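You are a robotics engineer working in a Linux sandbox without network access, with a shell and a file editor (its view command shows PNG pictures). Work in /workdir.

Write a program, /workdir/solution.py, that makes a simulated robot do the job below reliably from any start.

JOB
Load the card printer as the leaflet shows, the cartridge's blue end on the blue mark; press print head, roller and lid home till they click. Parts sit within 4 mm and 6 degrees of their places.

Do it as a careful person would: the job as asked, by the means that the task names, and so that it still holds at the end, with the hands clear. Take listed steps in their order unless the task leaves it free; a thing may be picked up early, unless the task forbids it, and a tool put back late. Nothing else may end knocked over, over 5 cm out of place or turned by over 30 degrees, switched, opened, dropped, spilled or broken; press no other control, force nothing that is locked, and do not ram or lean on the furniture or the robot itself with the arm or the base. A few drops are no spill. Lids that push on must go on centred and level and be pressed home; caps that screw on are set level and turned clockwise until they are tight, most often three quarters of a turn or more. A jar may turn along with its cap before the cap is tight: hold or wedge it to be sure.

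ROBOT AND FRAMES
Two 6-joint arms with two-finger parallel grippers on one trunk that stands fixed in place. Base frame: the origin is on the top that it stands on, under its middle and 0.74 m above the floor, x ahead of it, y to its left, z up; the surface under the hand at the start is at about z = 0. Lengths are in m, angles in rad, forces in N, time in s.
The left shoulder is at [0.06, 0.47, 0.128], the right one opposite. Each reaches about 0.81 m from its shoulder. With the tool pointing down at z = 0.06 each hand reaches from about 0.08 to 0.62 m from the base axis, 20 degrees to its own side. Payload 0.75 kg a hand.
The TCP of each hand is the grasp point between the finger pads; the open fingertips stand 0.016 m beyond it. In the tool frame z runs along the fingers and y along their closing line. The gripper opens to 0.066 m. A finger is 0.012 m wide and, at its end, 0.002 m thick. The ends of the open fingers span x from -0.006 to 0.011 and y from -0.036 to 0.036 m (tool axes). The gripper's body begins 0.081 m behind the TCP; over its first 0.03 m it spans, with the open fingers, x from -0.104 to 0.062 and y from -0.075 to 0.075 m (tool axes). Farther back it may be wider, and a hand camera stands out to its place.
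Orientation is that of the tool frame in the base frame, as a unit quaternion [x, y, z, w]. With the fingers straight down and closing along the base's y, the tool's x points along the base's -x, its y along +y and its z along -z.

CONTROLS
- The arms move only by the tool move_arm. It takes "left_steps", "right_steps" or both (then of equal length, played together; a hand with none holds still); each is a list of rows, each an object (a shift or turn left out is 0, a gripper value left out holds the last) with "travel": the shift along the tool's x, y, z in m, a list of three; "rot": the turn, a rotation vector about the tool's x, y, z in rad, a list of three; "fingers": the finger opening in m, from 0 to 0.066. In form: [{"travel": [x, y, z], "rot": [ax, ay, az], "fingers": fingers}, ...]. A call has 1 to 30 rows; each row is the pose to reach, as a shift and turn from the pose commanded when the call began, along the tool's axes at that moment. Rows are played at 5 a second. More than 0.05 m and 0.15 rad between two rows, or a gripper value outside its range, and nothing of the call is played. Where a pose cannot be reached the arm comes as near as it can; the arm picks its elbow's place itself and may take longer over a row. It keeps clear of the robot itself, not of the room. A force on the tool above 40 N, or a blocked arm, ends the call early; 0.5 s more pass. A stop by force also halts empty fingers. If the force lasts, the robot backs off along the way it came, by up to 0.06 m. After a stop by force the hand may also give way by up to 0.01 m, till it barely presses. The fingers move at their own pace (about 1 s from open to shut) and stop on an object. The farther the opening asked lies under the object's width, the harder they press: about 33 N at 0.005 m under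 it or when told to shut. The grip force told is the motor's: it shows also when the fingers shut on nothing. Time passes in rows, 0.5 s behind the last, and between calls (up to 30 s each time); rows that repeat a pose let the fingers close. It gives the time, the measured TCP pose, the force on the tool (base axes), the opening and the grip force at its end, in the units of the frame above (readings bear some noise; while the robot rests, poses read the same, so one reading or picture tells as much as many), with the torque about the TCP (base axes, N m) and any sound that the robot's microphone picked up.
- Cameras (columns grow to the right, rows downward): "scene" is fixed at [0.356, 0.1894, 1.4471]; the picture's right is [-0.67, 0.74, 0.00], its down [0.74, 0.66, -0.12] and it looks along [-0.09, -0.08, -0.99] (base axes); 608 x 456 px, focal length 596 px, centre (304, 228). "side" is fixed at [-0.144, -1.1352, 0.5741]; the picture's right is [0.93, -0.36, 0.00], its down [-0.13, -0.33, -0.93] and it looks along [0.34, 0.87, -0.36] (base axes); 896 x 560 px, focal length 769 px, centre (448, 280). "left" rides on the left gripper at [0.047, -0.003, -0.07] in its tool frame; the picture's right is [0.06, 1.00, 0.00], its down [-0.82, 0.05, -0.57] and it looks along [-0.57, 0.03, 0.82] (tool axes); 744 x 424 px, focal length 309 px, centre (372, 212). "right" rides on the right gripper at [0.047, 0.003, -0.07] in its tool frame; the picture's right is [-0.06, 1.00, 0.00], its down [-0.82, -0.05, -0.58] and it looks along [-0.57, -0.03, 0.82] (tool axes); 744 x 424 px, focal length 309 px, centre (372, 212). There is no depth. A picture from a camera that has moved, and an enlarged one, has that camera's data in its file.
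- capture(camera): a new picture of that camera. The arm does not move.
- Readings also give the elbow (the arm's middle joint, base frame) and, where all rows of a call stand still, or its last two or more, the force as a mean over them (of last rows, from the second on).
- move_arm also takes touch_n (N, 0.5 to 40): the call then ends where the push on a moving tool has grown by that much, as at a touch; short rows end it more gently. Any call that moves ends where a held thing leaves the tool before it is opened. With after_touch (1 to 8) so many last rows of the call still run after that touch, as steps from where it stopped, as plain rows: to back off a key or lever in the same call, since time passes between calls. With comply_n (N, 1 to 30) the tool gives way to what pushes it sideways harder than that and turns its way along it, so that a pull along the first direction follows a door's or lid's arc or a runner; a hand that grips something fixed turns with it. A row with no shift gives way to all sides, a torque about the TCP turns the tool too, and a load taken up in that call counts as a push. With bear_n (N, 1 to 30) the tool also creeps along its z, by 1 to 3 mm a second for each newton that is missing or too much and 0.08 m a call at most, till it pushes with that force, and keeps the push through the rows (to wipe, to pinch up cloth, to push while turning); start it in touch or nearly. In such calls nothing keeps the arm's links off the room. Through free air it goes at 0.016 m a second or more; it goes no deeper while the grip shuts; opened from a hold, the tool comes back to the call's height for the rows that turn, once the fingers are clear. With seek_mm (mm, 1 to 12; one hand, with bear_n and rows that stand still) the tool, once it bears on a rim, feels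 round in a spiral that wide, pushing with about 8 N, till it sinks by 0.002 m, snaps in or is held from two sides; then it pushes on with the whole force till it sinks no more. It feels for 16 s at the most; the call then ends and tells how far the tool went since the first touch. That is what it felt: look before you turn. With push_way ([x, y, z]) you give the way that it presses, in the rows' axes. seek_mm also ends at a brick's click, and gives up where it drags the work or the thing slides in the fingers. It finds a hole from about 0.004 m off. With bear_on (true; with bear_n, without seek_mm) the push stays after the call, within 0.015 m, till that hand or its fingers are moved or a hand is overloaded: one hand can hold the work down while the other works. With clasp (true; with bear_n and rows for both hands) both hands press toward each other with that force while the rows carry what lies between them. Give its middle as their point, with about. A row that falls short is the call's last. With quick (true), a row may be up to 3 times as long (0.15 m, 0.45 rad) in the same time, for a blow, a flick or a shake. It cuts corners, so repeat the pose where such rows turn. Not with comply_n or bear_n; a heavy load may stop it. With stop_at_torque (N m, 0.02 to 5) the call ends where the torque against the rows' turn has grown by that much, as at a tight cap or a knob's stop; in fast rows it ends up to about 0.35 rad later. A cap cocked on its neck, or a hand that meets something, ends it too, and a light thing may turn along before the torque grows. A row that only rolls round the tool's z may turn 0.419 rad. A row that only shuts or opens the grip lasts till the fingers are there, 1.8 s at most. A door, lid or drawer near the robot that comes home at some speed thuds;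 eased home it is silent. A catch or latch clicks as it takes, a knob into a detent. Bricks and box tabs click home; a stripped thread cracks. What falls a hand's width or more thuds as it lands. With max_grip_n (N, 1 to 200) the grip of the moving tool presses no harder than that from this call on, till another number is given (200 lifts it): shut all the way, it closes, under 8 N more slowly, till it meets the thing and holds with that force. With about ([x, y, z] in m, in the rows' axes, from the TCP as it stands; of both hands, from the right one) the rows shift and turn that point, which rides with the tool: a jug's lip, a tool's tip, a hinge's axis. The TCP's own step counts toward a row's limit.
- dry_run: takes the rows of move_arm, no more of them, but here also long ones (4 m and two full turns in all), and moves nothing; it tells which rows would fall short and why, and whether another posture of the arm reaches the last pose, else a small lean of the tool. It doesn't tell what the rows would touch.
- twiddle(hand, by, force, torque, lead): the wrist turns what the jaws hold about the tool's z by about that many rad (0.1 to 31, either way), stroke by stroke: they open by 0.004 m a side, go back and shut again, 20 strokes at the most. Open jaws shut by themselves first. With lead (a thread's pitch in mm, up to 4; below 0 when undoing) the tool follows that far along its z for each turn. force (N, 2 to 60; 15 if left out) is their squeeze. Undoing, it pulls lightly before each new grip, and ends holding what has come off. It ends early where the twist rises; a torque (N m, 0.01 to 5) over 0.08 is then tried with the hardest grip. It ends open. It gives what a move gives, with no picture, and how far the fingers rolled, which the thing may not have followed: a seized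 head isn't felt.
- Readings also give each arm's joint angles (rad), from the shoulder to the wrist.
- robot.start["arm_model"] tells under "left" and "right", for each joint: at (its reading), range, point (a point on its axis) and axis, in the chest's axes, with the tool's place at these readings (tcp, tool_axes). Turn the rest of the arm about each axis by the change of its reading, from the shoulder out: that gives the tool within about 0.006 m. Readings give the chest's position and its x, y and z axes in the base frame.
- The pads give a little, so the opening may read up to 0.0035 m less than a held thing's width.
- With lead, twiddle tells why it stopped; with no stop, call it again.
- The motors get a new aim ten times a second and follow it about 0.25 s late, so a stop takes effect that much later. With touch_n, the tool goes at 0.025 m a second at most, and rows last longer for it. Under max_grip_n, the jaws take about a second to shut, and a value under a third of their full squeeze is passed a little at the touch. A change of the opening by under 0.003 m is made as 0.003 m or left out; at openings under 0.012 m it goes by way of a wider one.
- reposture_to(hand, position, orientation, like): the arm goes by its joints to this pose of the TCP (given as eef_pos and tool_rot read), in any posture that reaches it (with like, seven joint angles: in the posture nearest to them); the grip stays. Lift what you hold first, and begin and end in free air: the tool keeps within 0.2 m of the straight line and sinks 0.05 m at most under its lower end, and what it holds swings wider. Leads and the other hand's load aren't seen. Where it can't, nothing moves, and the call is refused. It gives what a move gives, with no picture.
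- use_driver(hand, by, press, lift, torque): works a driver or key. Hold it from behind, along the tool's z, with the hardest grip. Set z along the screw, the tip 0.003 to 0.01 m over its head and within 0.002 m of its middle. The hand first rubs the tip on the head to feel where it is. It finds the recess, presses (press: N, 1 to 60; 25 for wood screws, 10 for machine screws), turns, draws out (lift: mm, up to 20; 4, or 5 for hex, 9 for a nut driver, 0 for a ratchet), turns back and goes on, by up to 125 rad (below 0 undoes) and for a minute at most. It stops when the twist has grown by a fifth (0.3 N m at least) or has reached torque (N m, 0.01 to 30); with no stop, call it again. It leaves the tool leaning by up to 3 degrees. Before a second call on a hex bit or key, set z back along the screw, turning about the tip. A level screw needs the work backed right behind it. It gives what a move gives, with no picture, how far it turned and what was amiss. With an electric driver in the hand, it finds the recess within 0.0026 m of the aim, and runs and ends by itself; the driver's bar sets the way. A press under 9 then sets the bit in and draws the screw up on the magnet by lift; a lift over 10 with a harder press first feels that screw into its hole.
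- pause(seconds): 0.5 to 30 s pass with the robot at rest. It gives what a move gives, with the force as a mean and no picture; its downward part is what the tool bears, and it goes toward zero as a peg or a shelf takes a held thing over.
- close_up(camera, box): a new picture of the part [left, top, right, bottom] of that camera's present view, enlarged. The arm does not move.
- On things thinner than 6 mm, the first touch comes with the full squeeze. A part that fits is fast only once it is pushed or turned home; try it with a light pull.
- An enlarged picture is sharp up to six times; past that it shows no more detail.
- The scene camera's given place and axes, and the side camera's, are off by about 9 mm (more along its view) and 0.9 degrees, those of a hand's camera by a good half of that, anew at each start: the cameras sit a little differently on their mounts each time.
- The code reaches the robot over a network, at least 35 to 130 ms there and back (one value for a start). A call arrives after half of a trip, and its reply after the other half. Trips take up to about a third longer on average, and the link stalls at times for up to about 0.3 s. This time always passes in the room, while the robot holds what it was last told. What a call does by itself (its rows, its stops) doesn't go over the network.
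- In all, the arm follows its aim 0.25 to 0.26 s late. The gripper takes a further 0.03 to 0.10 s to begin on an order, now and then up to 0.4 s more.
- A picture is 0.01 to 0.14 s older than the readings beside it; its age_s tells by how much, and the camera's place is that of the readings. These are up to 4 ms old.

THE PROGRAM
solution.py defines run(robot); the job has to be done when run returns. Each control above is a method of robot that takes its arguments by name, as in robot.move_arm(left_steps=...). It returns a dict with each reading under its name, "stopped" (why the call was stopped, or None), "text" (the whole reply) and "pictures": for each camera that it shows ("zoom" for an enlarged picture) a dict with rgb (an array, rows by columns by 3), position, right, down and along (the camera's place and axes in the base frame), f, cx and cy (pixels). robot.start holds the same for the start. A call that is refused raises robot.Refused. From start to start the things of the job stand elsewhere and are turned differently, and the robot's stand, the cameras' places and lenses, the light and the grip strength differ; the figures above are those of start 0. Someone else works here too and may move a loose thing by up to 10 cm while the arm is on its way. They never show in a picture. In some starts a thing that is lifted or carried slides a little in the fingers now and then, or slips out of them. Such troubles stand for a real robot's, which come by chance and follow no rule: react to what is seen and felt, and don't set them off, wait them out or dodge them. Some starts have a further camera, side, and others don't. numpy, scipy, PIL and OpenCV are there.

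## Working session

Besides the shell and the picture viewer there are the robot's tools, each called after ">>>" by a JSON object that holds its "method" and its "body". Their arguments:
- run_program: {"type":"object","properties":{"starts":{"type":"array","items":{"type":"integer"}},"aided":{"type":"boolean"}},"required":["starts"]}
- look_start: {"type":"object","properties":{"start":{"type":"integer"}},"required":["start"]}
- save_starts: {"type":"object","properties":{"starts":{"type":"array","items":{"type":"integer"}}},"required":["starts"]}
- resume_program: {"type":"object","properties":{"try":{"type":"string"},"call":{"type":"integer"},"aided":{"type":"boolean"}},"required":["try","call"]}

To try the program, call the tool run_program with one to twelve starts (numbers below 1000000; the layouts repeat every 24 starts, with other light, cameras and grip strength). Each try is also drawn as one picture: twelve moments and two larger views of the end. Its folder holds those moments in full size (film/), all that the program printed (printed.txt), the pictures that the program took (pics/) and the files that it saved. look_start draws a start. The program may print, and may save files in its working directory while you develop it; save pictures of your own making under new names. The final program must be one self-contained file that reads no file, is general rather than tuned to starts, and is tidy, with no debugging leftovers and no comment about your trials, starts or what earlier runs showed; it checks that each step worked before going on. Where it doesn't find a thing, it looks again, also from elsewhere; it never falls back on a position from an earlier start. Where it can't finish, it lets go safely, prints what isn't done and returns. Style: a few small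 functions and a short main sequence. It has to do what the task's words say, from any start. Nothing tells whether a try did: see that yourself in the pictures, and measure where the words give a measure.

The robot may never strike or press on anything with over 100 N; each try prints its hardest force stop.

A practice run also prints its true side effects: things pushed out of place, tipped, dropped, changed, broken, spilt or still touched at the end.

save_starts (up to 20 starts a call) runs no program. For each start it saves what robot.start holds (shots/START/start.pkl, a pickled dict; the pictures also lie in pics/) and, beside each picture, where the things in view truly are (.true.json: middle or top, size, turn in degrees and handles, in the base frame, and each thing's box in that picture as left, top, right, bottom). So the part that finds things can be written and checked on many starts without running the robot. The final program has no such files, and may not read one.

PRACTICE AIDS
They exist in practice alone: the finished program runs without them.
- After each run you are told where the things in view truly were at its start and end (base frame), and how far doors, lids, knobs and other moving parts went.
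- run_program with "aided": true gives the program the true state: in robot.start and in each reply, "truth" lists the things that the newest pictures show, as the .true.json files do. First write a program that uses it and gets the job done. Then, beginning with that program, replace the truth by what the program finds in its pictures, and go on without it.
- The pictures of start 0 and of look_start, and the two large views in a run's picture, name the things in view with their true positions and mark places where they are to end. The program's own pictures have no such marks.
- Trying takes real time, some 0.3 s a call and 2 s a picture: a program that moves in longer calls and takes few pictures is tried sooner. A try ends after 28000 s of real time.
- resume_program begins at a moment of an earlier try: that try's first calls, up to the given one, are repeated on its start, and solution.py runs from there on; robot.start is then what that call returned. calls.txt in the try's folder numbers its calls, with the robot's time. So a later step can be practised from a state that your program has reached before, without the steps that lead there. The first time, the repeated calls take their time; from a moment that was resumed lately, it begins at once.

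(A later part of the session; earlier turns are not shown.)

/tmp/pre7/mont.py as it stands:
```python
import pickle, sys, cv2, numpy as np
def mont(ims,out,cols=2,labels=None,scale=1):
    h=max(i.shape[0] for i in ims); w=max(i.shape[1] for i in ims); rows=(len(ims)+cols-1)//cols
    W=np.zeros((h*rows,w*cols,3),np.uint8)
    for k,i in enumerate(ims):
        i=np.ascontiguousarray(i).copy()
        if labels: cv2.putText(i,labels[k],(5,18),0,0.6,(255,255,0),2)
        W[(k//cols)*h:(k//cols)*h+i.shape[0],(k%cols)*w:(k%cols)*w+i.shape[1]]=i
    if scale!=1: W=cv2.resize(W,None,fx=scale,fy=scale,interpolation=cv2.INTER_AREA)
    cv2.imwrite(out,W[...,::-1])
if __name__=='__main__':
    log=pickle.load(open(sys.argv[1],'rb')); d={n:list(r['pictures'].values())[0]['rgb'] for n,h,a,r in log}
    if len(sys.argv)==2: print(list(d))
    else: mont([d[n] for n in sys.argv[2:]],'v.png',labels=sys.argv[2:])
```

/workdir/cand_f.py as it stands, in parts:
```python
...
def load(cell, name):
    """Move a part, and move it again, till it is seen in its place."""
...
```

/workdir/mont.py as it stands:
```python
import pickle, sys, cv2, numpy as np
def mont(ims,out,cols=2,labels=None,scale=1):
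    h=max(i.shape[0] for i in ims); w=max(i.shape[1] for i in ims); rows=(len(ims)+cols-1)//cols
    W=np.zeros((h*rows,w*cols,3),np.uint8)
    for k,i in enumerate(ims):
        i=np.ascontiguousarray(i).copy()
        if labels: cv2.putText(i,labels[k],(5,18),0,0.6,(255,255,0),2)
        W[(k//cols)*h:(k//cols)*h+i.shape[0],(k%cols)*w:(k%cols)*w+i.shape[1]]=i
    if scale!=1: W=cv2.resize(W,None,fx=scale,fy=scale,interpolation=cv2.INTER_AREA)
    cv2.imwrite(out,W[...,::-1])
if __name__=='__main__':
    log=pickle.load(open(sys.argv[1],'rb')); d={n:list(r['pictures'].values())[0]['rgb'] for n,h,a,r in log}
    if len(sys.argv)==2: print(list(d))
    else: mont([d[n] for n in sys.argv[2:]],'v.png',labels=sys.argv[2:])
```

>>> {"method": "run_program", "body": {"starts": [983274,879816,666136,624391,912551,765866,801973]}}

```text
start 983274: the program ran to its end; ended at 981 s after 404 calls; force stops 0; side effects: none; picture: runs/063_start983274/film.png
truly, at the start (base frame, m): ribbon cartridge middle [0.411, 0.22, 0.031], turned -4.0 degrees; card hopper middle [0.168, -0.196, 0.028], turned -10.0 degrees; blank card pack middle [0.265, 0.414, 0.015], turned 35.0 degrees; card weight middle [0.246, 0.231, 0.017], turned -5.0 degrees; print head middle [0.176, -0.074, 0.012], turned 83.0 degrees; cleaning roller middle [0.499, 0.325, 0.01], turned -17.0 degrees; printer lid middle [0.488, -0.415, 0.028], turned 81.0 degrees; card printer middle [0.355, -0.065, 0.053], turned -90.0 degrees; card printer leaflet middle [0.601, -0.038, 0.133], turned -89.0 degrees
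truly, at the end (base frame, m): ribbon cartridge middle [0.355, 0.02, 0.091], turned -90.0 degrees; card hopper middle [0.355, -0.177, 0.088], turned 90.0 degrees; blank card pack middle [0.356, -0.176, 0.079], turned -90.0 degrees; card weight middle [0.355, -0.178, 0.111], turned 90.0 degrees; print head middle [0.355, 0.02, 0.075], turned -90.0 degrees; cleaning roller middle [0.355, -0.068, 0.082], turned -90.0 degrees; printer lid middle [0.355, 0.0, 0.126], turned -90.0 degrees

start 879816: the program ran to its end; ended at 994 s after 414 calls; force stops 0; side effects: none; picture: runs/063_start879816/film.png
truly, at the start (base frame, m): ribbon cartridge middle [0.349, 0.266, 0.031], turned -5.0 degrees; card hopper middle [0.162, -0.159, 0.028], turned 96.0 degrees; blank card pack middle [0.255, 0.377, 0.015], turned -41.0 degrees; card weight middle [0.118, 0.225, 0.017], turned 6.0 degrees; print head middle [0.413, 0.098, 0.012], turned -174.0 degrees; cleaning roller middle [0.559, 0.336, 0.01], turned 46.0 degrees; printer lid middle [0.328, -0.341, 0.028], turned -93.0 degrees; card printer middle [0.305, -0.015, 0.053], turned -90.0 degrees; card printer leaflet middle [0.564, 0.01, 0.133], turned -86.0 degrees
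truly, at the end (base frame, m): card hopper middle [0.305, -0.126, 0.088], turned -90.0 degrees; blank card pack middle [0.304, -0.126, 0.079], turned -90.0 degrees; card weight middle [0.303, -0.126, 0.111], turned 90.0 degrees; print head middle [0.305, 0.07, 0.075], turned -90.0 degrees; cleaning roller middle [0.305, -0.018, 0.082], turned 90.0 degrees; printer lid middle [0.305, 0.05, 0.126], turned 90.0 degrees

start 666136: the program ran to its end; ended at 1253 s after 511 calls; force stops 1, the hardest at 40 N; side effects: none; picture: runs/063_start666136/film.png
truly, at the start (base frame, m): ribbon cartridge middle [0.458, 0.186, 0.031], turned -178.0 degrees; card hopper middle [0.161, -0.089, 0.028], turned -54.0 degrees; blank card pack middle [0.188, 0.364, 0.015], turned -177.0 degrees; card weight middle [0.38, 0.312, 0.017], turned -61.0 degrees; print head middle [0.152, 0.065, 0.012], turned 79.0 degrees; cleaning roller middle [0.259, 0.23, 0.01], turned -83.0 degrees; printer lid middle [0.462, -0.405, 0.028], turned 36.0 degrees; card printer middle [0.355, -0.065, 0.053], turned -90.0 degrees; card printer leaflet middle [0.634, -0.06, 0.133], turned -90.0 degrees
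truly, at the end (base frame, m): ribbon cartridge middle [0.356, 0.02, 0.091], turned -90.0 degrees; card hopper middle [0.356, -0.175, 0.088], turned 90.0 degrees; blank card pack middle [0.356, -0.174, 0.079], turned -90.0 degrees; card weight middle [0.356, -0.175, 0.111], turned -90.0 degrees; print head middle [0.355, 0.02, 0.075], turned 90.0 degrees; cleaning roller middle [0.355, -0.068, 0.082], turned 90.0 degrees; printer lid middle [0.355, 0.0, 0.126], turned 90.0 degrees

start 624391: the program ran to its end; ended at 995 s after 438 calls; force stops 0; side effects: none; picture: runs/063_start624391/film.png
truly, at the start (base frame, m): ribbon cartridge middle [0.338, 0.322, 0.031], turned -126.0 degrees; card hopper middle [0.179, -0.153, 0.028], turned 123.0 degrees; blank card pack middle [0.517, 0.387, 0.015], turned -23.0 degrees; card weight middle [0.107, 0.169, 0.017], turned 167.0 degrees; print head middle [0.269, 0.514, 0.012], turned -159.0 degrees; cleaning roller middle [0.155, 0.336, 0.01], turned -171.0 degrees; printer lid middle [0.417, -0.329, 0.028], turned 8.0 degrees
truly, at the end (base frame, m): ribbon cartridge middle [0.356, 0.12, 0.091], turned -90.0 degrees; card hopper middle [0.354, -0.075, 0.088], turned -90.0 degrees; blank card pack middle [0.354, -0.075, 0.079], turned -90.0 degrees; card weight middle [0.353, -0.077, 0.111], turned 90.0 degrees; print head middle [0.355, 0.12, 0.075], turned -90.0 degrees; cleaning roller middle [0.355, 0.032, 0.082], turned 90.0 degrees; printer lid middle [0.355, 0.1, 0.126], turned -90.0 degrees

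start 912551: the program ran to its end; ended at 1285 s after 460 calls; force stops 0; side effects: none; picture: runs/063_start912551/film.png
truly, at the start (base frame, m): ribbon cartridge middle [0.014, 0.208, 0.031], turned -103.0 degrees; card hopper middle [0.104, -0.293, 0.028], turned 171.0 degrees; blank card pack middle [0.356, 0.189, 0.015], turned -6.0 degrees; card weight middle [0.208, 0.301, 0.017], turned 83.0 degrees; print head middle [0.379, -0.051, 0.012], turned 126.0 degrees; cleaning roller middle [0.233, 0.204, 0.01], turned 118.0 degrees; printer lid middle [0.474, -0.43, 0.028], turned 9.0 degrees; card printer middle [0.255, -0.065, 0.053], turned -90.0 degrees; card printer leaflet middle [0.534, -0.06, 0.133], turned -90.0 degrees
truly, at the end (base frame, m): ribbon cartridge middle [0.255, 0.02, 0.091], turned -90.0 degrees; card hopper middle [0.255, -0.176, 0.088], turned 90.0 degrees; blank card pack middle [0.255, -0.175, 0.079], turned 89.0 degrees; card weight middle [0.257, -0.175, 0.111], turned -91.0 degrees; print head middle [0.255, 0.02, 0.075], turned -90.0 degrees; cleaning roller middle [0.255, -0.068, 0.082], turned 90.0 degrees; printer lid middle [0.255, 0.0, 0.126], turned 90.0 degrees

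start 765866: the program ran to its end; ended at 1012 s after 404 calls; force stops 0; side effects: none; picture: runs/063_start765866/film.png
truly, at the start (base frame, m): ribbon cartridge middle [0.417, 0.22, 0.031], turned 7.0 degrees; card hopper middle [0.112, -0.141, 0.028], turned -85.0 degrees; blank card pack middle [0.358, 0.446, 0.015], turned -148.0 degrees; card weight middle [0.615, 0.306, 0.017], turned -121.0 degrees; print head middle [0.31, 0.283, 0.012], turned -173.0 degrees; cleaning roller middle [0.222, 0.247, 0.01], turned 93.0 degrees; printer lid middle [0.402, -0.401, 0.028], turned 98.0 degrees; card printer middle [0.355, -0.015, 0.053], turned -90.0 degrees; card printer leaflet middle [0.612, -0.014, 0.133], turned -92.0 degrees
truly, at the end (base frame, m): ribbon cartridge middle [0.356, 0.071, 0.091], turned -90.0 degrees; card hopper middle [0.356, -0.126, 0.088], turned 90.0 degrees; blank card pack middle [0.356, -0.126, 0.079], turned 90.0 degrees; card weight middle [0.357, -0.127, 0.111], turned -90.0 degrees; print head middle [0.355, 0.07, 0.075], turned -90.0 degrees; cleaning roller middle [0.355, -0.018, 0.082], turned 90.0 degrees; printer lid middle [0.355, 0.05, 0.126], turned -90.0 degrees

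start 801973: the program ran to its end; ended at 948 s after 383 calls; force stops 0; side effects: none; picture: runs/063_start801973/film.png
truly, at the start (base frame, m): ribbon cartridge middle [0.398, 0.322, 0.031], turned 139.0 degrees; card hopper middle [0.159, -0.2, 0.028], turned -43.0 degrees; blank card pack middle [0.03, 0.14, 0.015], turned -114.0 degrees; card weight middle [0.252, 0.456, 0.017], turned -97.0 degrees; print head middle [0.19, 0.02, 0.012], turned 171.0 degrees; cleaning roller middle [0.137, 0.15, 0.01], turned -12.0 degrees; printer lid middle [0.362, -0.375, 0.028], turned 109.0 degrees; card printer middle [0.305, -0.015, 0.053], turned -90.0 degrees; card printer leaflet middle [0.56, 0.006, 0.133], turned -85.0 degrees
truly, at the end (base frame, m): ribbon cartridge middle [0.305, 0.07, 0.091], turned -90.0 degrees; card hopper middle [0.305, -0.126, 0.088], turned 90.0 degrees; blank card pack middle [0.306, -0.126, 0.079], turned -91.0 degrees; card weight middle [0.305, -0.126, 0.111], turned 89.0 degrees; print head middle [0.305, 0.07, 0.075], turned -90.0 degrees; cleaning roller middle [0.305, -0.018, 0.082], turned 90.0 degrees; printer lid middle [0.305, 0.05, 0.126], turned -90.0 degrees
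```

View /workdir/runs/063_start879816/film.png

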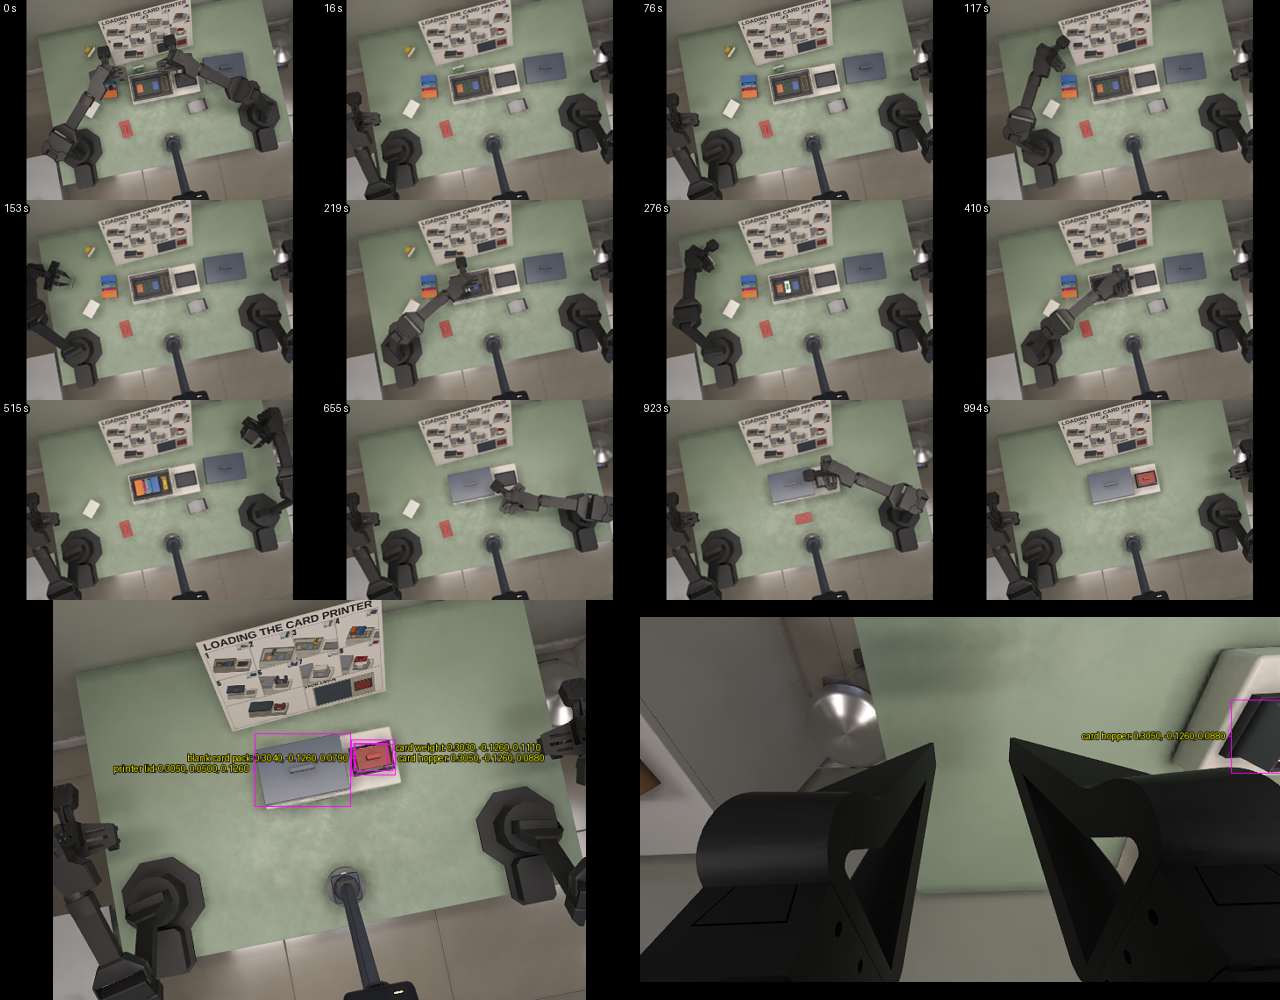

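```bash
cd /workdir; ls runs/063_start666136 runs/063_start666136/film; head -5 runs/063_start666136/calls.txt; grep -n -i -E "stop|force|left the|thud" runs/063_start666136/calls.txt | head; cat runs/063_start*/printed.txt; cat mp.py; cat rp4.py
```

```text
runs/063_start666136:
calls.txt
film
film.png
pics
printed.txt
solution.py

runs/063_start666136/film:
00_0s.png
01_25s.png
02_51s.png
03_121s.png
04_183s.png
05_263s.png
06_398s.png
07_513s.png
08_724s.png
09_999s.png
10_1110s.png
11_1253s.png
1 0.1 s capture
2 0.3 s capture
3 0.6 s capture
4 4.5 s move_arm
5 6.8 s move_arm
import sys,cv2,glob
from mont import mont
d=sys.argv[1]; opts=dict(a.split('=') for a in sys.argv[2:] if '=' in a); ns=[a for a in sys.argv[2:] if '=' not in a]
fs=[glob.glob(f'{d}/pics/{int(n):03d}_*.png')[0] for n in ns]
mont([(255*(cv2.imread(f)[...,::-1]/255.)**.7).astype('uint8') for f in fs],'v.png',int(opts.get('c',3)),[f.split('/')[-1][:-4] for f in fs],float(opts.get('s',.6)))
"""Replay an unaided run from its pictures: rp4.py RUN LASTPIC [click after pics ...] -> runs/rp/"""
from wrap import *
import wrap, glob
class End(BaseException): pass
def loadpic(f):
    d=json.load(open(f[:-3]+'json')); d['rgb']=cv2.imread(f)[...,::-1].copy(); return d
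class Pics:
    Refused=KeyError
    def __init__(s,run,last,clicks):
        s.files=sorted(glob.glob(f'{run}/pics/*.png')); s.last=last; s.clicks=clicks
        st=int(run.split('start')[-1].strip('/')); s.start=pickle.load(open(f'/workdir/shots/{st}/start.pkl','rb'))
        s.files=[f for f in s.files if '/000_' not in f]; s.n=0; s.t=0; s.raw={}; s.truth={}; s.all={}; s.w={h:.066 for h in SIDE}
    def next(s,kind):
        if not s.files: raise End
        f=s.files.pop(0); s.n=int(f.split('/')[-1][:3])
        if s.n>s.last: raise End
        if kind not in f.split('/')[-1]: print('DIVERGED',f,kind); raise End
        return {'pictures':{kind:loadpic(f)}}
    def capture(s,camera): return s.next(camera)
    def close_up(s,camera,box): return s.next('zoom')
    def move_arm(s,**k):
        h='left' if 'left_steps' in k else 'right'; a=wrap.C.arms[h]; rows=k[h+'_steps']
        if 'fingers' in rows[0]: s.w[h]=rows[0]['fingers'] or a.grasp.thickness-GIVE
        T=tool_pose(a.side,a.goal)
        return {h+'_eef_pos':T[:3,3],h+'_tool_rot':Rotation.from_matrix(T[:3,:3]).as_quat(),h+'_width':s.w[h],'text':'heard: snap'*(s.n in s.clicks),'stopped':None,h+'_grip_force':0,h+'_wrist_force':[0,0,0]}
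def replay(run,last,clicks=()):
    R=wrap.R=Pics(os.path.abspath(run),last,clicks); wrap.F=sys.stdout; wrap.CFG.clear()
    os.makedirs('/workdir/runs/rp',exist_ok=True); os.chdir('/workdir/runs/rp')
    try: core.run(R)
    except End: pass
    os.chdir('/workdir'); return wrap.C
if __name__=='__main__': replay(sys.argv[1],int(sys.argv[2]),[int(a) for a in sys.argv[3:]])
```

View /workdir/runs/063_start666136/film.png

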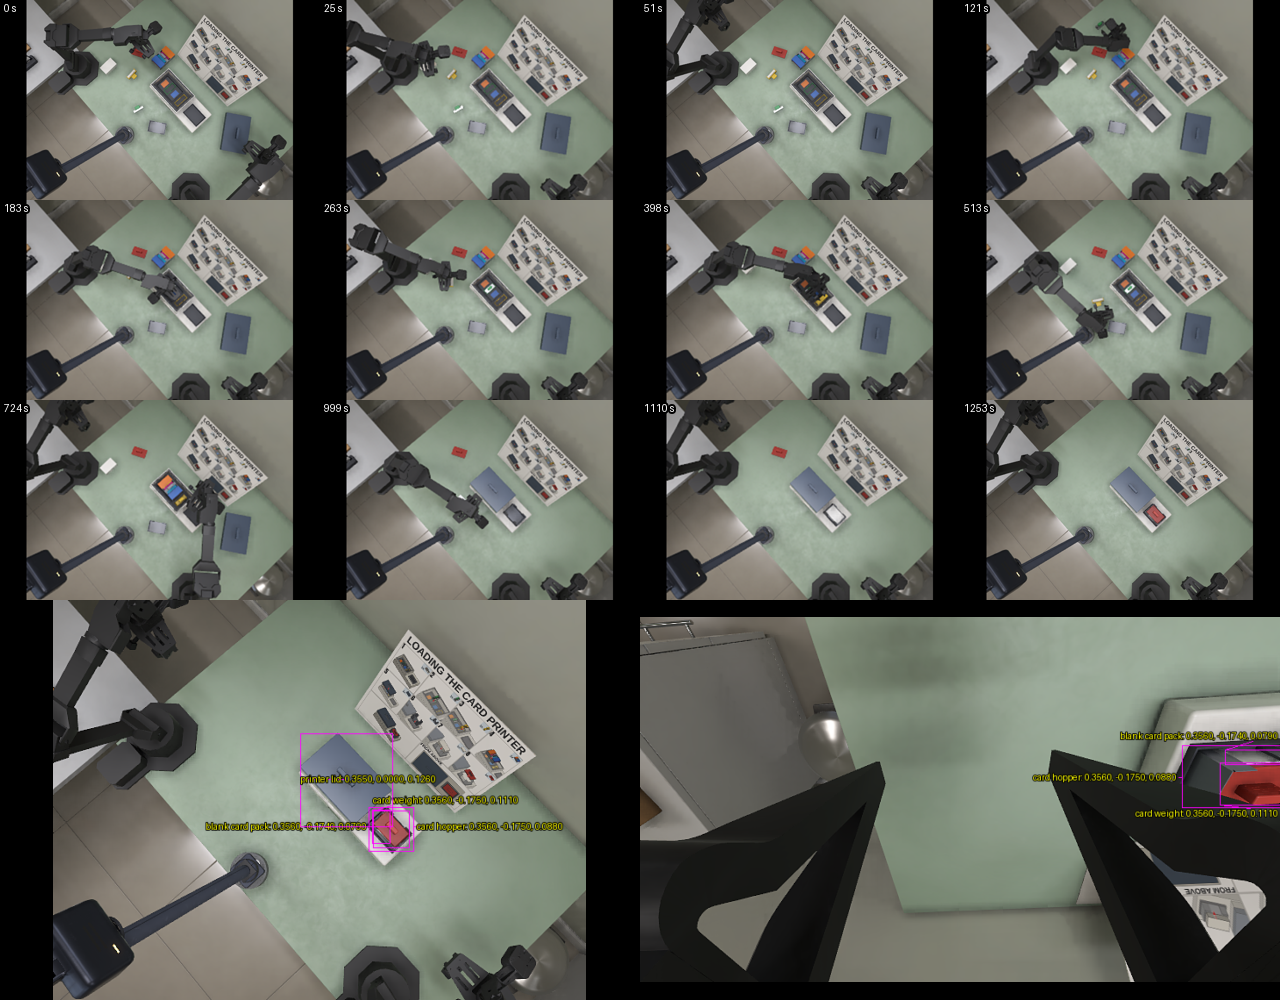

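```bash
cd /workdir && cat > seq.py <<'E'
"""seq.py RUNPREFIX: compact list of the pictures of unaided runs (scene/zoom after the survey = a search)"""
import sys,glob,itertools
for d in sorted(glob.glob(f'runs/{sys.argv[1]}*')):
    f=[x.split('/')[-1][:-4].split('_') for x in sorted(glob.glob(d+'/pics/*.png'))]
    print(d,' '.join(f'{k[0].upper() if k in("scene","zoom") else k[0]}{g[0][0].lstrip("0")}'+(f'-{g[-1][0].lstrip("0")}' if len(g)>1 else '') for k,g in ((k,list(g)) for k,g in itertools.groupby([x for x in f if x[0]!='000'],key=lambda x:x[1]))))
E
python3 seq.py 063; cat runs/063_start666136/pics/050_left.json
```

```text
runs/063_start624391 S1 l2 r3 S7 Z8-23 l26-28 r32-35 S38-39 l42-169 S177 Z178 l183-296 r301-375 l381-405 r412-484
runs/063_start666136 S1 l2 r3 S7 Z8-21 l24-26 r30-33 S36-37 l41-270 r276-305 l312-342 r348-354 S363 Z364 r367-437 l440-460 r464-494 l498-519 r524-557
runs/063_start765866 S1 l2 r3 S7 Z8-22 l25-27 r31-34 S37-38 l42 S46 Z47 l50-249 r253-319 l323-346 r351-381 l385-406 r411-447
runs/063_start801973 S1 l2 r3 S7 Z8-21 l24-27 r31-34 S37-38 l42-234 r238-306 l311-331 r336-363 l367-388 r393-418 l423
runs/063_start879816 S1 l2 r3 S7 Z8-21 l24-26 r30-33 S36 l40-262 r267-339 l343-362 r367-397 l402-422 r427-452 l458
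runs/063_start912551 S1 l2 r3 S7 Z8-23 l26-28 r32-35 S38-39 r43-68 S70 Z71-72 r76-117 S125 Z126 r130-164 l169-256 S266 Z267 l270-301 r308-377 l381-400 r405-438 l442-463 r467-500
runs/063_start983274 S1 l2 r3 S7 Z8-23 l26-28 r32-35 S38-39 l43-161 r167-198 l205-240 r245-310 l314-334 r338-368 l371-394 r399-404 S409 Z410 r414-447
{"position": [0.1591, 0.0784, 0.1727], "right": [-0.9952, 0.0911, 0.0342], "down": [0.0926, 0.9946, 0.0457], "along": [-0.03, 0.0488, -0.9983], "f": 309.2, "cx": 372.0, "cy": 212.0, "age_s": 0.038}
```

```bash
cd /workdir && python3 - <<'E'
import glob,json
d='runs/063_start666136'
calls=[l.split() for l in open(d+'/calls.txt')]
fs=[f for f in sorted(glob.glob(d+'/pics/*.json')) if '/000_' not in f]
ts=[c for c in calls if c[-1] in('capture','close_up')]
print(len(fs),len(ts))
for f,c in zip(fs,ts):
    if 330<float(c[1])<640: print(f.split('/')[-1][:-5],c[:2],json.load(open(f))['position'])
E
```

```text
158 158
152_left ['127', '331.2'] [0.1031, 0.1633, 0.1823]
154_left ['129', '333.1'] [0.1021, 0.1623, 0.1345]
162_left ['137', '342.5'] [0.1042, 0.1252, 0.1637]
167_left ['141', '359.8'] [0.3606, -0.0641, 0.2599]
170_left ['144', '371.4'] [0.1025, 0.1452, 0.174]
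174_left ['147', '374.4'] [0.1024, 0.1646, 0.1465]
179_left ['152', '381.2'] [0.1021, 0.1766, 0.1877]
183_left ['155', '397.7'] [0.3578, -0.0616, 0.257]
185_left ['157', '399.9'] [0.3598, -0.0638, 0.2147]
188_left ['160', '404.6'] [0.3605, -0.0628, 0.2067]
190_left ['162', '406.9'] [0.362, -0.0626, 0.2047]
192_left ['164', '409.9'] [0.3615, -0.0625, 0.205]
194_left ['166', '412.9'] [0.3615, -0.0629, 0.2049]
196_left ['168', '414.5'] [0.3595, -0.0614, 0.209]
201_left ['172', '421.3'] [0.3601, -0.062, 0.2067]
203_left ['174', '423.5'] [0.3617, -0.0622, 0.2045]
205_left ['176', '426.5'] [0.3617, -0.0624, 0.2047]
207_left ['178', '429.5'] [0.3613, -0.0625, 0.2048]
209_left ['180', '431.1'] [0.3586, -0.0624, 0.2115]
213_left ['184', '437.9'] [0.3607, -0.0619, 0.2065]
215_left ['186', '440.1'] [0.3619, -0.0625, 0.2042]
218_left ['188', '443.1'] [0.3612, -0.0625, 0.2045]
220_left ['190', '446.1'] [0.3615, -0.0635, 0.2045]
228_left ['198', '456.6'] [0.3621, -0.057, 0.2413]
232_left ['201', '475.6'] [0.1643, 0.0814, 0.1907]
234_left ['203', '477.4'] [0.1639, 0.0833, 0.1392]
244_left ['213', '488.9'] [0.1471, 0.0571, 0.1614]
249_left ['217', '526.1'] [0.1095, -0.0306, 0.0861]
252_left ['220', '529.5'] [0.1204, -0.0099, 0.0608]
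257_left ['225', '536.4'] [0.1273, 0.0046, 0.1072]
261_left ['228', '548.8'] [0.1619, 0.0741, 0.1834]
263_left ['230', '550.7'] [0.1633, 0.0741, 0.1333]
270_left ['237', '559.0'] [0.1838, 0.1108, 0.1619]
276_right ['242', '582.2'] [0.3564, -0.0225, 0.2329]
279_right ['245', '591.7'] [0.1068, -0.0077, 0.1704]
282_right ['248', '595.1'] [0.1069, -0.0105, 0.1341]
287_right ['253', '601.9'] [0.1065, -0.0083, 0.172]
291_right ['256', '615.6'] [0.362, -0.0238, 0.2332]
293_right ['258', '617.5'] [0.3612, -0.0258, 0.1945]
295_right ['260', '620.0'] [0.3612, -0.0253, 0.1851]
297_right ['262', '622.1'] [0.3613, -0.0256, 0.175]
305_right ['270', '632.1'] [0.3611, -0.0258, 0.2326]
```

```bash
cd /workdir && python3 mp.py runs/063_start666136 174 179 185 188 190 207 220 228 244 c=3 s=.8
```

```text
(no output)
```

View /workdir/v.png

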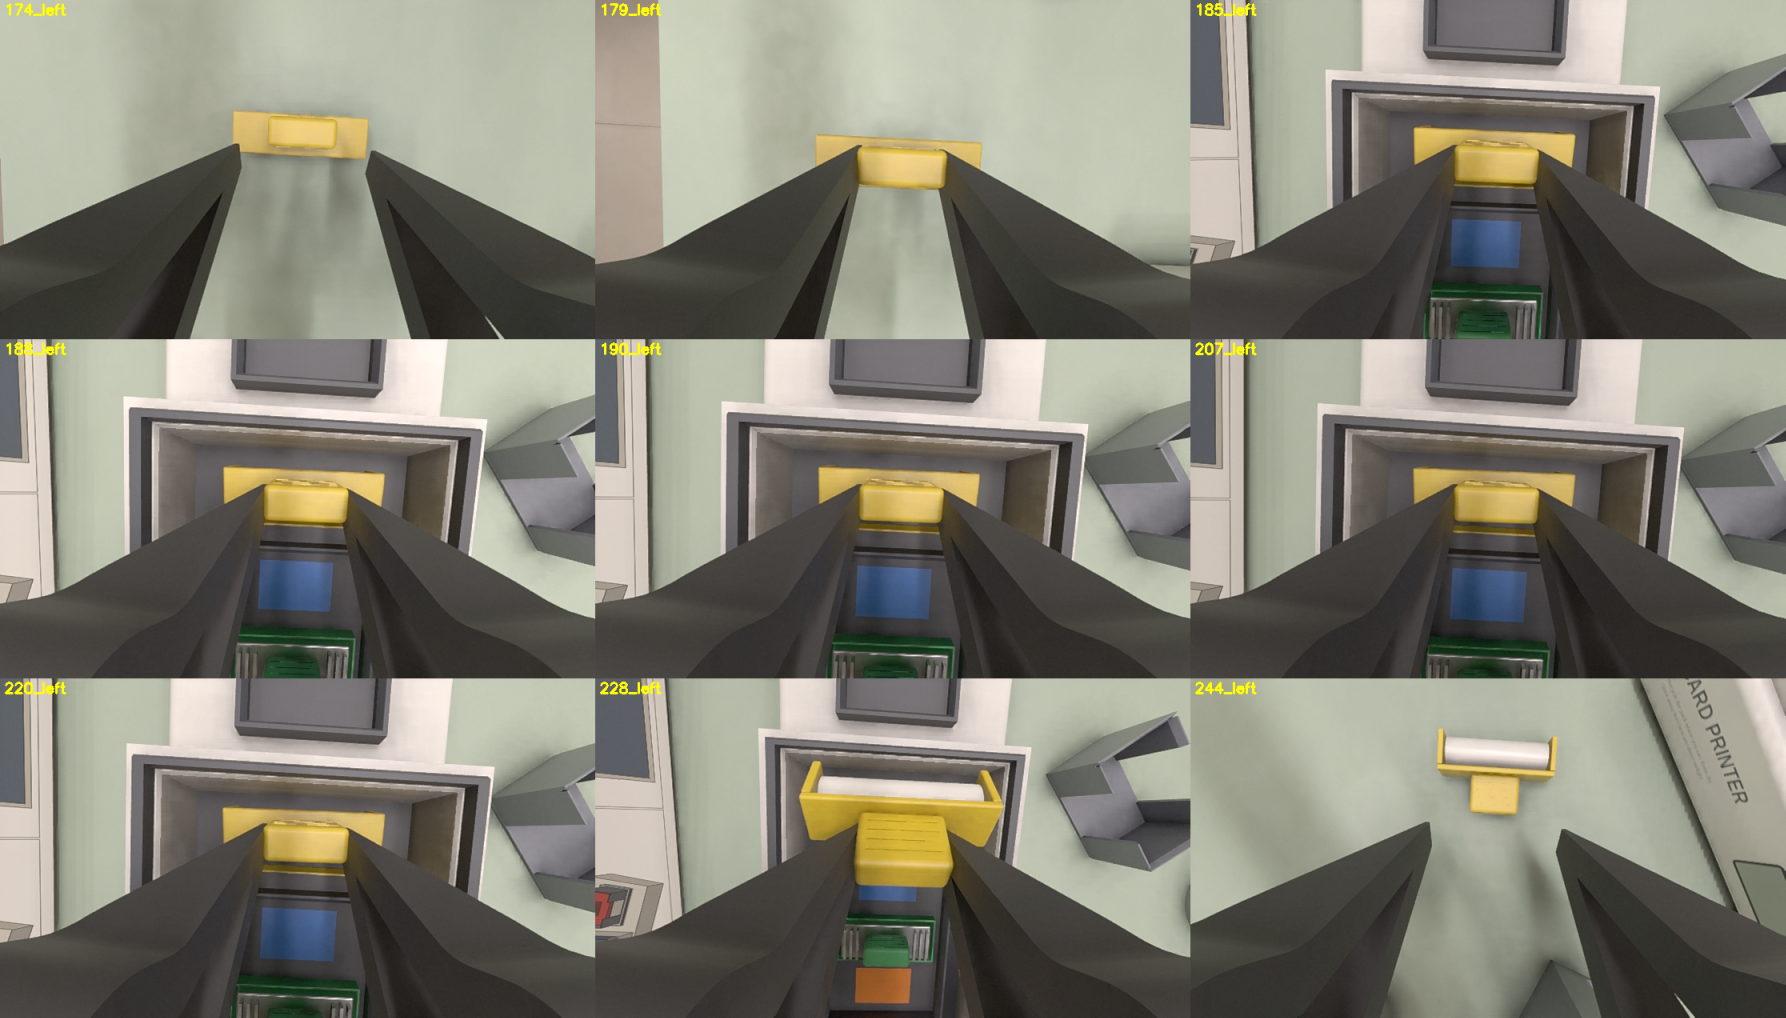

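>>> {"method": "run_program", "body": {"starts": [56955,416865,803500,264029,925062,484400,522418]}}

```text
start 56955: the program ran to its end; ended at 856 s after 391 calls; force stops 0; side effects: none; picture: runs/064_start56955/film.png
truly, at the start (base frame, m): ribbon cartridge middle [0.561, 0.34, 0.031], turned 77.0 degrees; card hopper middle [0.116, -0.07, 0.028], turned 145.0 degrees; blank card pack middle [0.386, 0.304, 0.015], turned -64.0 degrees; card weight middle [0.487, 0.113, 0.017], turned 101.0 degrees; print head middle [0.168, 0.316, 0.012], turned -140.0 degrees; cleaning roller middle [0.599, 0.456, 0.01], turned 99.0 degrees; printer lid middle [0.444, -0.347, 0.028], turned 96.0 degrees; card printer middle [0.355, 0.035, 0.053], turned -90.0 degrees; card printer leaflet middle [0.634, 0.04, 0.133], turned -90.0 degrees
truly, at the end (base frame, m): ribbon cartridge middle [0.355, 0.12, 0.091], turned -90.0 degrees; card hopper middle [0.356, -0.076, 0.088], turned 90.0 degrees; blank card pack middle [0.356, -0.076, 0.079], turned 90.0 degrees; card weight middle [0.356, -0.076, 0.111], turned 90.0 degrees; print head middle [0.355, 0.12, 0.075], turned -90.0 degrees; printer lid middle [0.355, 0.1, 0.126], turned 90.0 degrees

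start 416865: the program ran to its end; ended at 961 s after 400 calls; force stops 0; side effects: none; picture: runs/064_start416865/film.png
truly, at the start (base frame, m): ribbon cartridge middle [0.404, 0.28, 0.031], turned -17.0 degrees; card hopper middle [0.185, -0.198, 0.028], turned 76.0 degrees; blank card pack middle [0.14, 0.201, 0.015], turned 75.0 degrees; card weight middle [0.402, 0.414, 0.017], turned -37.0 degrees; print head middle [0.238, 0.116, 0.012], turned -160.0 degrees; cleaning roller middle [0.148, 0.319, 0.01], turned 113.0 degrees; printer lid middle [0.427, -0.375, 0.028], turned -36.0 degrees; card printer middle [0.355, -0.015, 0.053], turned -90.0 degrees; card printer leaflet middle [0.606, 0.015, 0.133], turned -90.0 degrees
truly, at the end (base frame, m): ribbon cartridge middle [0.355, 0.07, 0.091], turned -90.0 degrees; card hopper middle [0.355, -0.126, 0.088], turned -90.0 degrees; blank card pack middle [0.354, -0.127, 0.079], turned -90.0 degrees; card weight middle [0.355, -0.126, 0.111], turned -89.0 degrees; print head middle [0.355, 0.07, 0.075], turned 90.0 degrees; cleaning roller middle [0.355, -0.018, 0.082], turned 90.0 degrees; printer lid middle [0.355, 0.05, 0.126], turned 90.0 degrees

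start 803500: the program ran to its end; ended at 932 s after 385 calls; force stops 0; side effects: none; picture: runs/064_start803500/film.png
truly, at the start (base frame, m): ribbon cartridge middle [0.535, 0.224, 0.031], turned -109.0 degrees; card hopper middle [0.128, -0.118, 0.028], turned 34.0 degrees; blank card pack middle [0.377, 0.412, 0.015], turned -50.0 degrees; card weight middle [0.262, 0.215, 0.017], turned 5.0 degrees; print head middle [0.167, 0.144, 0.012], turned -135.0 degrees; cleaning roller middle [0.145, 0.018, 0.01], turned -49.0 degrees; printer lid middle [0.388, -0.465, 0.028], turned 109.0 degrees; card printer middle [0.305, -0.065, 0.053], turned -90.0 degrees; card printer leaflet middle [0.545, -0.087, 0.133], turned -89.0 degrees
truly, at the end (base frame, m): ribbon cartridge middle [0.305, 0.02, 0.091], turned -90.0 degrees; card hopper middle [0.306, -0.175, 0.088], turned 90.0 degrees; blank card pack middle [0.306, -0.174, 0.079], turned -90.0 degrees; card weight middle [0.306, -0.175, 0.111], turned -90.0 degrees; print head middle [0.305, 0.02, 0.075], turned -90.0 degrees; cleaning roller middle [0.305, -0.068, 0.082], turned 90.0 degrees; printer lid middle [0.305, 0.0, 0.126], turned 90.0 degrees

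start 264029: the program ran to its end; ended at 1267 s after 497 calls; force stops 0; side effects: none; picture: runs/064_start264029/film.png
truly, at the start (base frame, m): ribbon cartridge middle [0.299, 0.196, 0.031], turned -81.0 degrees; card hopper middle [0.174, -0.165, 0.028], turned -134.0 degrees; blank card pack middle [0.256, 0.334, 0.015], turned 153.0 degrees; card weight middle [0.398, 0.274, 0.017], turned 81.0 degrees; print head middle [0.163, -0.02, 0.012], turned -155.0 degrees; cleaning roller middle [0.179, 0.131, 0.01], turned -60.0 degrees; printer lid middle [0.274, -0.395, 0.028], turned 42.0 degrees; card printer middle [0.355, -0.065, 0.053], turned -90.0 degrees; card printer leaflet middle [0.564, 0.069, 0.133], turned -94.0 degrees
truly, at the end (base frame, m): ribbon cartridge middle [0.355, 0.02, 0.091], turned -90.0 degrees; card hopper middle [0.355, -0.175, 0.088], turned -90.0 degrees; blank card pack middle [0.356, -0.175, 0.079], turned 90.0 degrees; card weight middle [0.355, -0.177, 0.111], turned 90.0 degrees; print head middle [0.355, 0.02, 0.075], turned -90.0 degrees; cleaning roller middle [0.355, -0.068, 0.082], turned 90.0 degrees; printer lid middle [0.355, 0.0, 0.126], turned -90.0 degrees

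start 925062: the program ran to its end; ended at 917 s after 383 calls; force stops 0; side effects: none; picture: runs/064_start925062/film.png
truly, at the start (base frame, m): ribbon cartridge middle [0.406, 0.221, 0.031], turned -82.0 degrees; card hopper middle [0.16, -0.06, 0.028], turned -50.0 degrees; blank card pack middle [0.335, 0.377, 0.015], turned -159.0 degrees; card weight middle [0.267, 0.206, 0.017], turned -17.0 degrees; print head middle [0.137, 0.202, 0.012], turned -127.0 degrees; cleaning roller middle [0.177, 0.107, 0.01], turned -179.0 degrees; printer lid middle [0.33, -0.398, 0.028], turned -120.0 degrees; card printer middle [0.355, -0.065, 0.053], turned -90.0 degrees; card printer leaflet middle [0.569, -0.119, 0.133], turned -91.0 degrees
truly, at the end (base frame, m): ribbon cartridge middle [0.355, 0.02, 0.091], turned -90.0 degrees; card hopper middle [0.356, -0.175, 0.088], turned 90.0 degrees; blank card pack middle [0.356, -0.175, 0.079], turned -90.0 degrees; card weight middle [0.354, -0.175, 0.111], turned 90.0 degrees; print head middle [0.355, 0.02, 0.075], turned 90.0 degrees; cleaning roller middle [0.355, -0.068, 0.082], turned 90.0 degrees; printer lid middle [0.355, 0.0, 0.126], turned 90.0 degrees

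start 484400: the program ran to its end; ended at 1070 s after 411 calls; force stops 0; side effects: none; picture: runs/064_start484400/film.png
truly, at the start (base frame, m): ribbon cartridge middle [0.384, 0.211, 0.031], turned -18.0 degrees; card hopper middle [0.169, -0.117, 0.028], turned 91.0 degrees; blank card pack middle [0.195, 0.195, 0.015], turned -59.0 degrees; card weight middle [0.4, 0.332, 0.017], turned 16.0 degrees; print head middle [0.486, -0.078, 0.012], turned -20.0 degrees; cleaning roller middle [0.153, 0.047, 0.01], turned 16.0 degrees; printer lid middle [0.398, -0.387, 0.028], turned 169.0 degrees; card printer middle [0.355, -0.065, 0.053], turned -90.0 degrees; card printer leaflet middle [0.625, -0.045, 0.133], turned -90.0 degrees
truly, at the end (base frame, m): card hopper middle [0.355, -0.176, 0.088], turned 90.0 degrees; blank card pack middle [0.354, -0.175, 0.079], turned -90.0 degrees; card weight middle [0.355, -0.177, 0.111], turned 90.0 degrees; print head middle [0.355, 0.02, 0.075], turned 90.0 degrees; cleaning roller middle [0.355, -0.068, 0.082], turned -90.0 degrees; printer lid middle [0.355, 0.0, 0.126], turned 90.0 degrees

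start 522418: the program ran to its end; ended at 893 s after 413 calls; force stops 0; side effects: none; picture: runs/064_start522418/film.png
truly, at the start (base frame, m): ribbon cartridge middle [0.169, 0.242, 0.031], turned 6.0 degrees; card hopper middle [0.179, -0.085, 0.028], turned 5.0 degrees; blank card pack middle [0.218, 0.473, 0.015], turned 116.0 degrees; card weight middle [0.391, 0.292, 0.017], turned 180.0 degrees; print head middle [0.532, 0.316, 0.012], turned 167.0 degrees; cleaning roller middle [0.311, 0.388, 0.01], turned -93.0 degrees; printer lid middle [0.459, -0.331, 0.028], turned 166.0 degrees; card printer middle [0.355, 0.035, 0.053], turned -90.0 degrees; card printer leaflet middle [0.611, 0.031, 0.133], turned -89.0 degrees
truly, at the end (base frame, m): ribbon cartridge middle [0.355, 0.12, 0.091], turned -90.0 degrees; card hopper middle [0.356, -0.076, 0.088], turned 90.0 degrees; blank card pack middle [0.356, -0.076, 0.079], turned 90.0 degrees; card weight middle [0.356, -0.077, 0.111], turned -90.0 degrees; print head middle [0.355, 0.12, 0.075], turned -90.0 degrees; cleaning roller middle [0.355, 0.032, 0.082], turned 90.0 degrees; printer lid middle [0.355, 0.1, 0.126], turned 90.0 degrees
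```

```bash
cd /workdir; python3 seq.py 064; cat runs/064_start*/printed.txt; cat > mq.py <<'E'
"""mq.py RUN:n,n,n RUN:n.. c= s= -> v.png"""
import sys,cv2,glob
from mont import mont
opts=dict(a.split('=') for a in sys.argv[1:] if '=' in a); fs=[]; ls=[]
for a in sys.argv[1:]:
    if ':' in a:
        r,ns=a.split(':'); d=sorted(glob.glob(f'runs/*_start{r}'))[-1]
        for n in ns.split(','): f=glob.glob(f'{d}/pics/{int(n):03d}_*.png')[0]; fs.append(f); ls.append(r+' '+f.split('/')[-1][:-4])
mont([cv2.resize((255*(cv2.imread(f)[...,::-1]/255.)**.7).astype('uint8'),(744,424)) for f in fs],'v.png',int(opts.get('c',3)),ls,float(opts.get('s',.6)))
E
python3 - <<'E'
import glob
for d in sorted(glob.glob('runs/06[34]*')):
    f=[x.split('/')[-1][:-4] for x in sorted(glob.glob(d+'/pics/*.png'))]
    for i,x in enumerate(f):
        if 'scene' in x and int(x[:3])>41: print(d,f[i-4:i+4])
E
```

```text
runs/064_start264029 S1 l2 r3 S7 Z8-22 l25-27 r31-34 S37-38 l42-115 S122 Z123-127 l133-200 S209 Z210 l213-244 r250-310 l317-348 r353-417 l420-441 r445-474 l477-506 r510-545
runs/064_start416865 S1 l2 r3 S7 Z8-21 l24-26 r30-33 S36-37 l41-241 r246-319 l323-344 r350-380 l383-405 r410-444
runs/064_start484400 S1 l2 r3 S7 Z8-21 l24-26 r30-33 S36 Z37 r41-94 l99-161 r168-221 l228-261 r266-333 l338-356 r361-389 l393-415 r420-451
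runs/064_start522418 S1 l2 r3 S7 Z8-22 l25-27 r31-34 S37-38 l41-232 r235-258 l264-293 r300-324 l331-356 r362-393 l396-420 r425-454 l460
runs/064_start56955 S1 l2 r3 S7 Z8-22 l25-27 r31-34 S37-38 l41-205 r209-231 l236-267 r272-297 l303-328 r335-368 l373-394 r399-429 l435
runs/064_start803500 S1 l2 r3 S7 Z8-22 l25-27 r31-34 S37-38 l41-44 S56 Z57 l63-221 r227-230 S233 Z234-235 r238-307 l311-319 S328 Z329 l332 r337-364 l367-389 r393-424
runs/064_start925062 S1 l2 r3 S7 Z8-22 l25-27 r31-34 S37-38 l41-217 r222-293 l296-316 r321-352 l356-379 r384-422
runs/063_start624391 ['156_left', '160_left', '163_left', '169_left', '177_scene', '178_zoom', '183_left', '186_left']
runs/063_start666136 ['342_left', '348_right', '351_right', '354_right', '363_scene', '364_zoom', '367_right', '371_right']
runs/063_start765866 ['034_right', '037_scene', '038_scene', '042_left', '046_scene', '047_zoom', '050_left', '054_left']
runs/063_start912551 ['052_right', '056_right', '058_right', '068_right', '070_scene', '071_zoom', '072_zoom', '076_right']
runs/063_start912551 ['105_right', '109_right', '113_right', '117_right', '125_scene', '126_zoom', '130_right', '133_right']
runs/063_start912551 ['247_left', '250_left', '253_left', '256_left', '266_scene', '267_zoom', '270_left', '273_left']
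runs/063_start983274 ['394_left', '399_right', '401_right', '404_right', '409_scene', '410_zoom', '414_right', '418_right']
runs/064_start264029 ['104_left', '106_left', '109_left', '115_left', '122_scene', '123_zoom', '124_zoom', '126_zoom']
runs/064_start264029 ['188_left', '191_left', '194_left', '200_left', '209_scene', '210_zoom', '213_left', '216_left']
runs/064_start803500 ['037_scene', '038_scene', '041_left', '044_left', '056_scene', '057_zoom', '063_left', '066_left']
runs/064_start803500 ['218_left', '221_left', '227_right', '230_right', '233_scene', '234_zoom', '235_zoom', '238_right']
runs/064_start803500 ['307_right', '311_left', '313_left', '319_left', '328_scene', '329_zoom', '332_left', '337_right']
```

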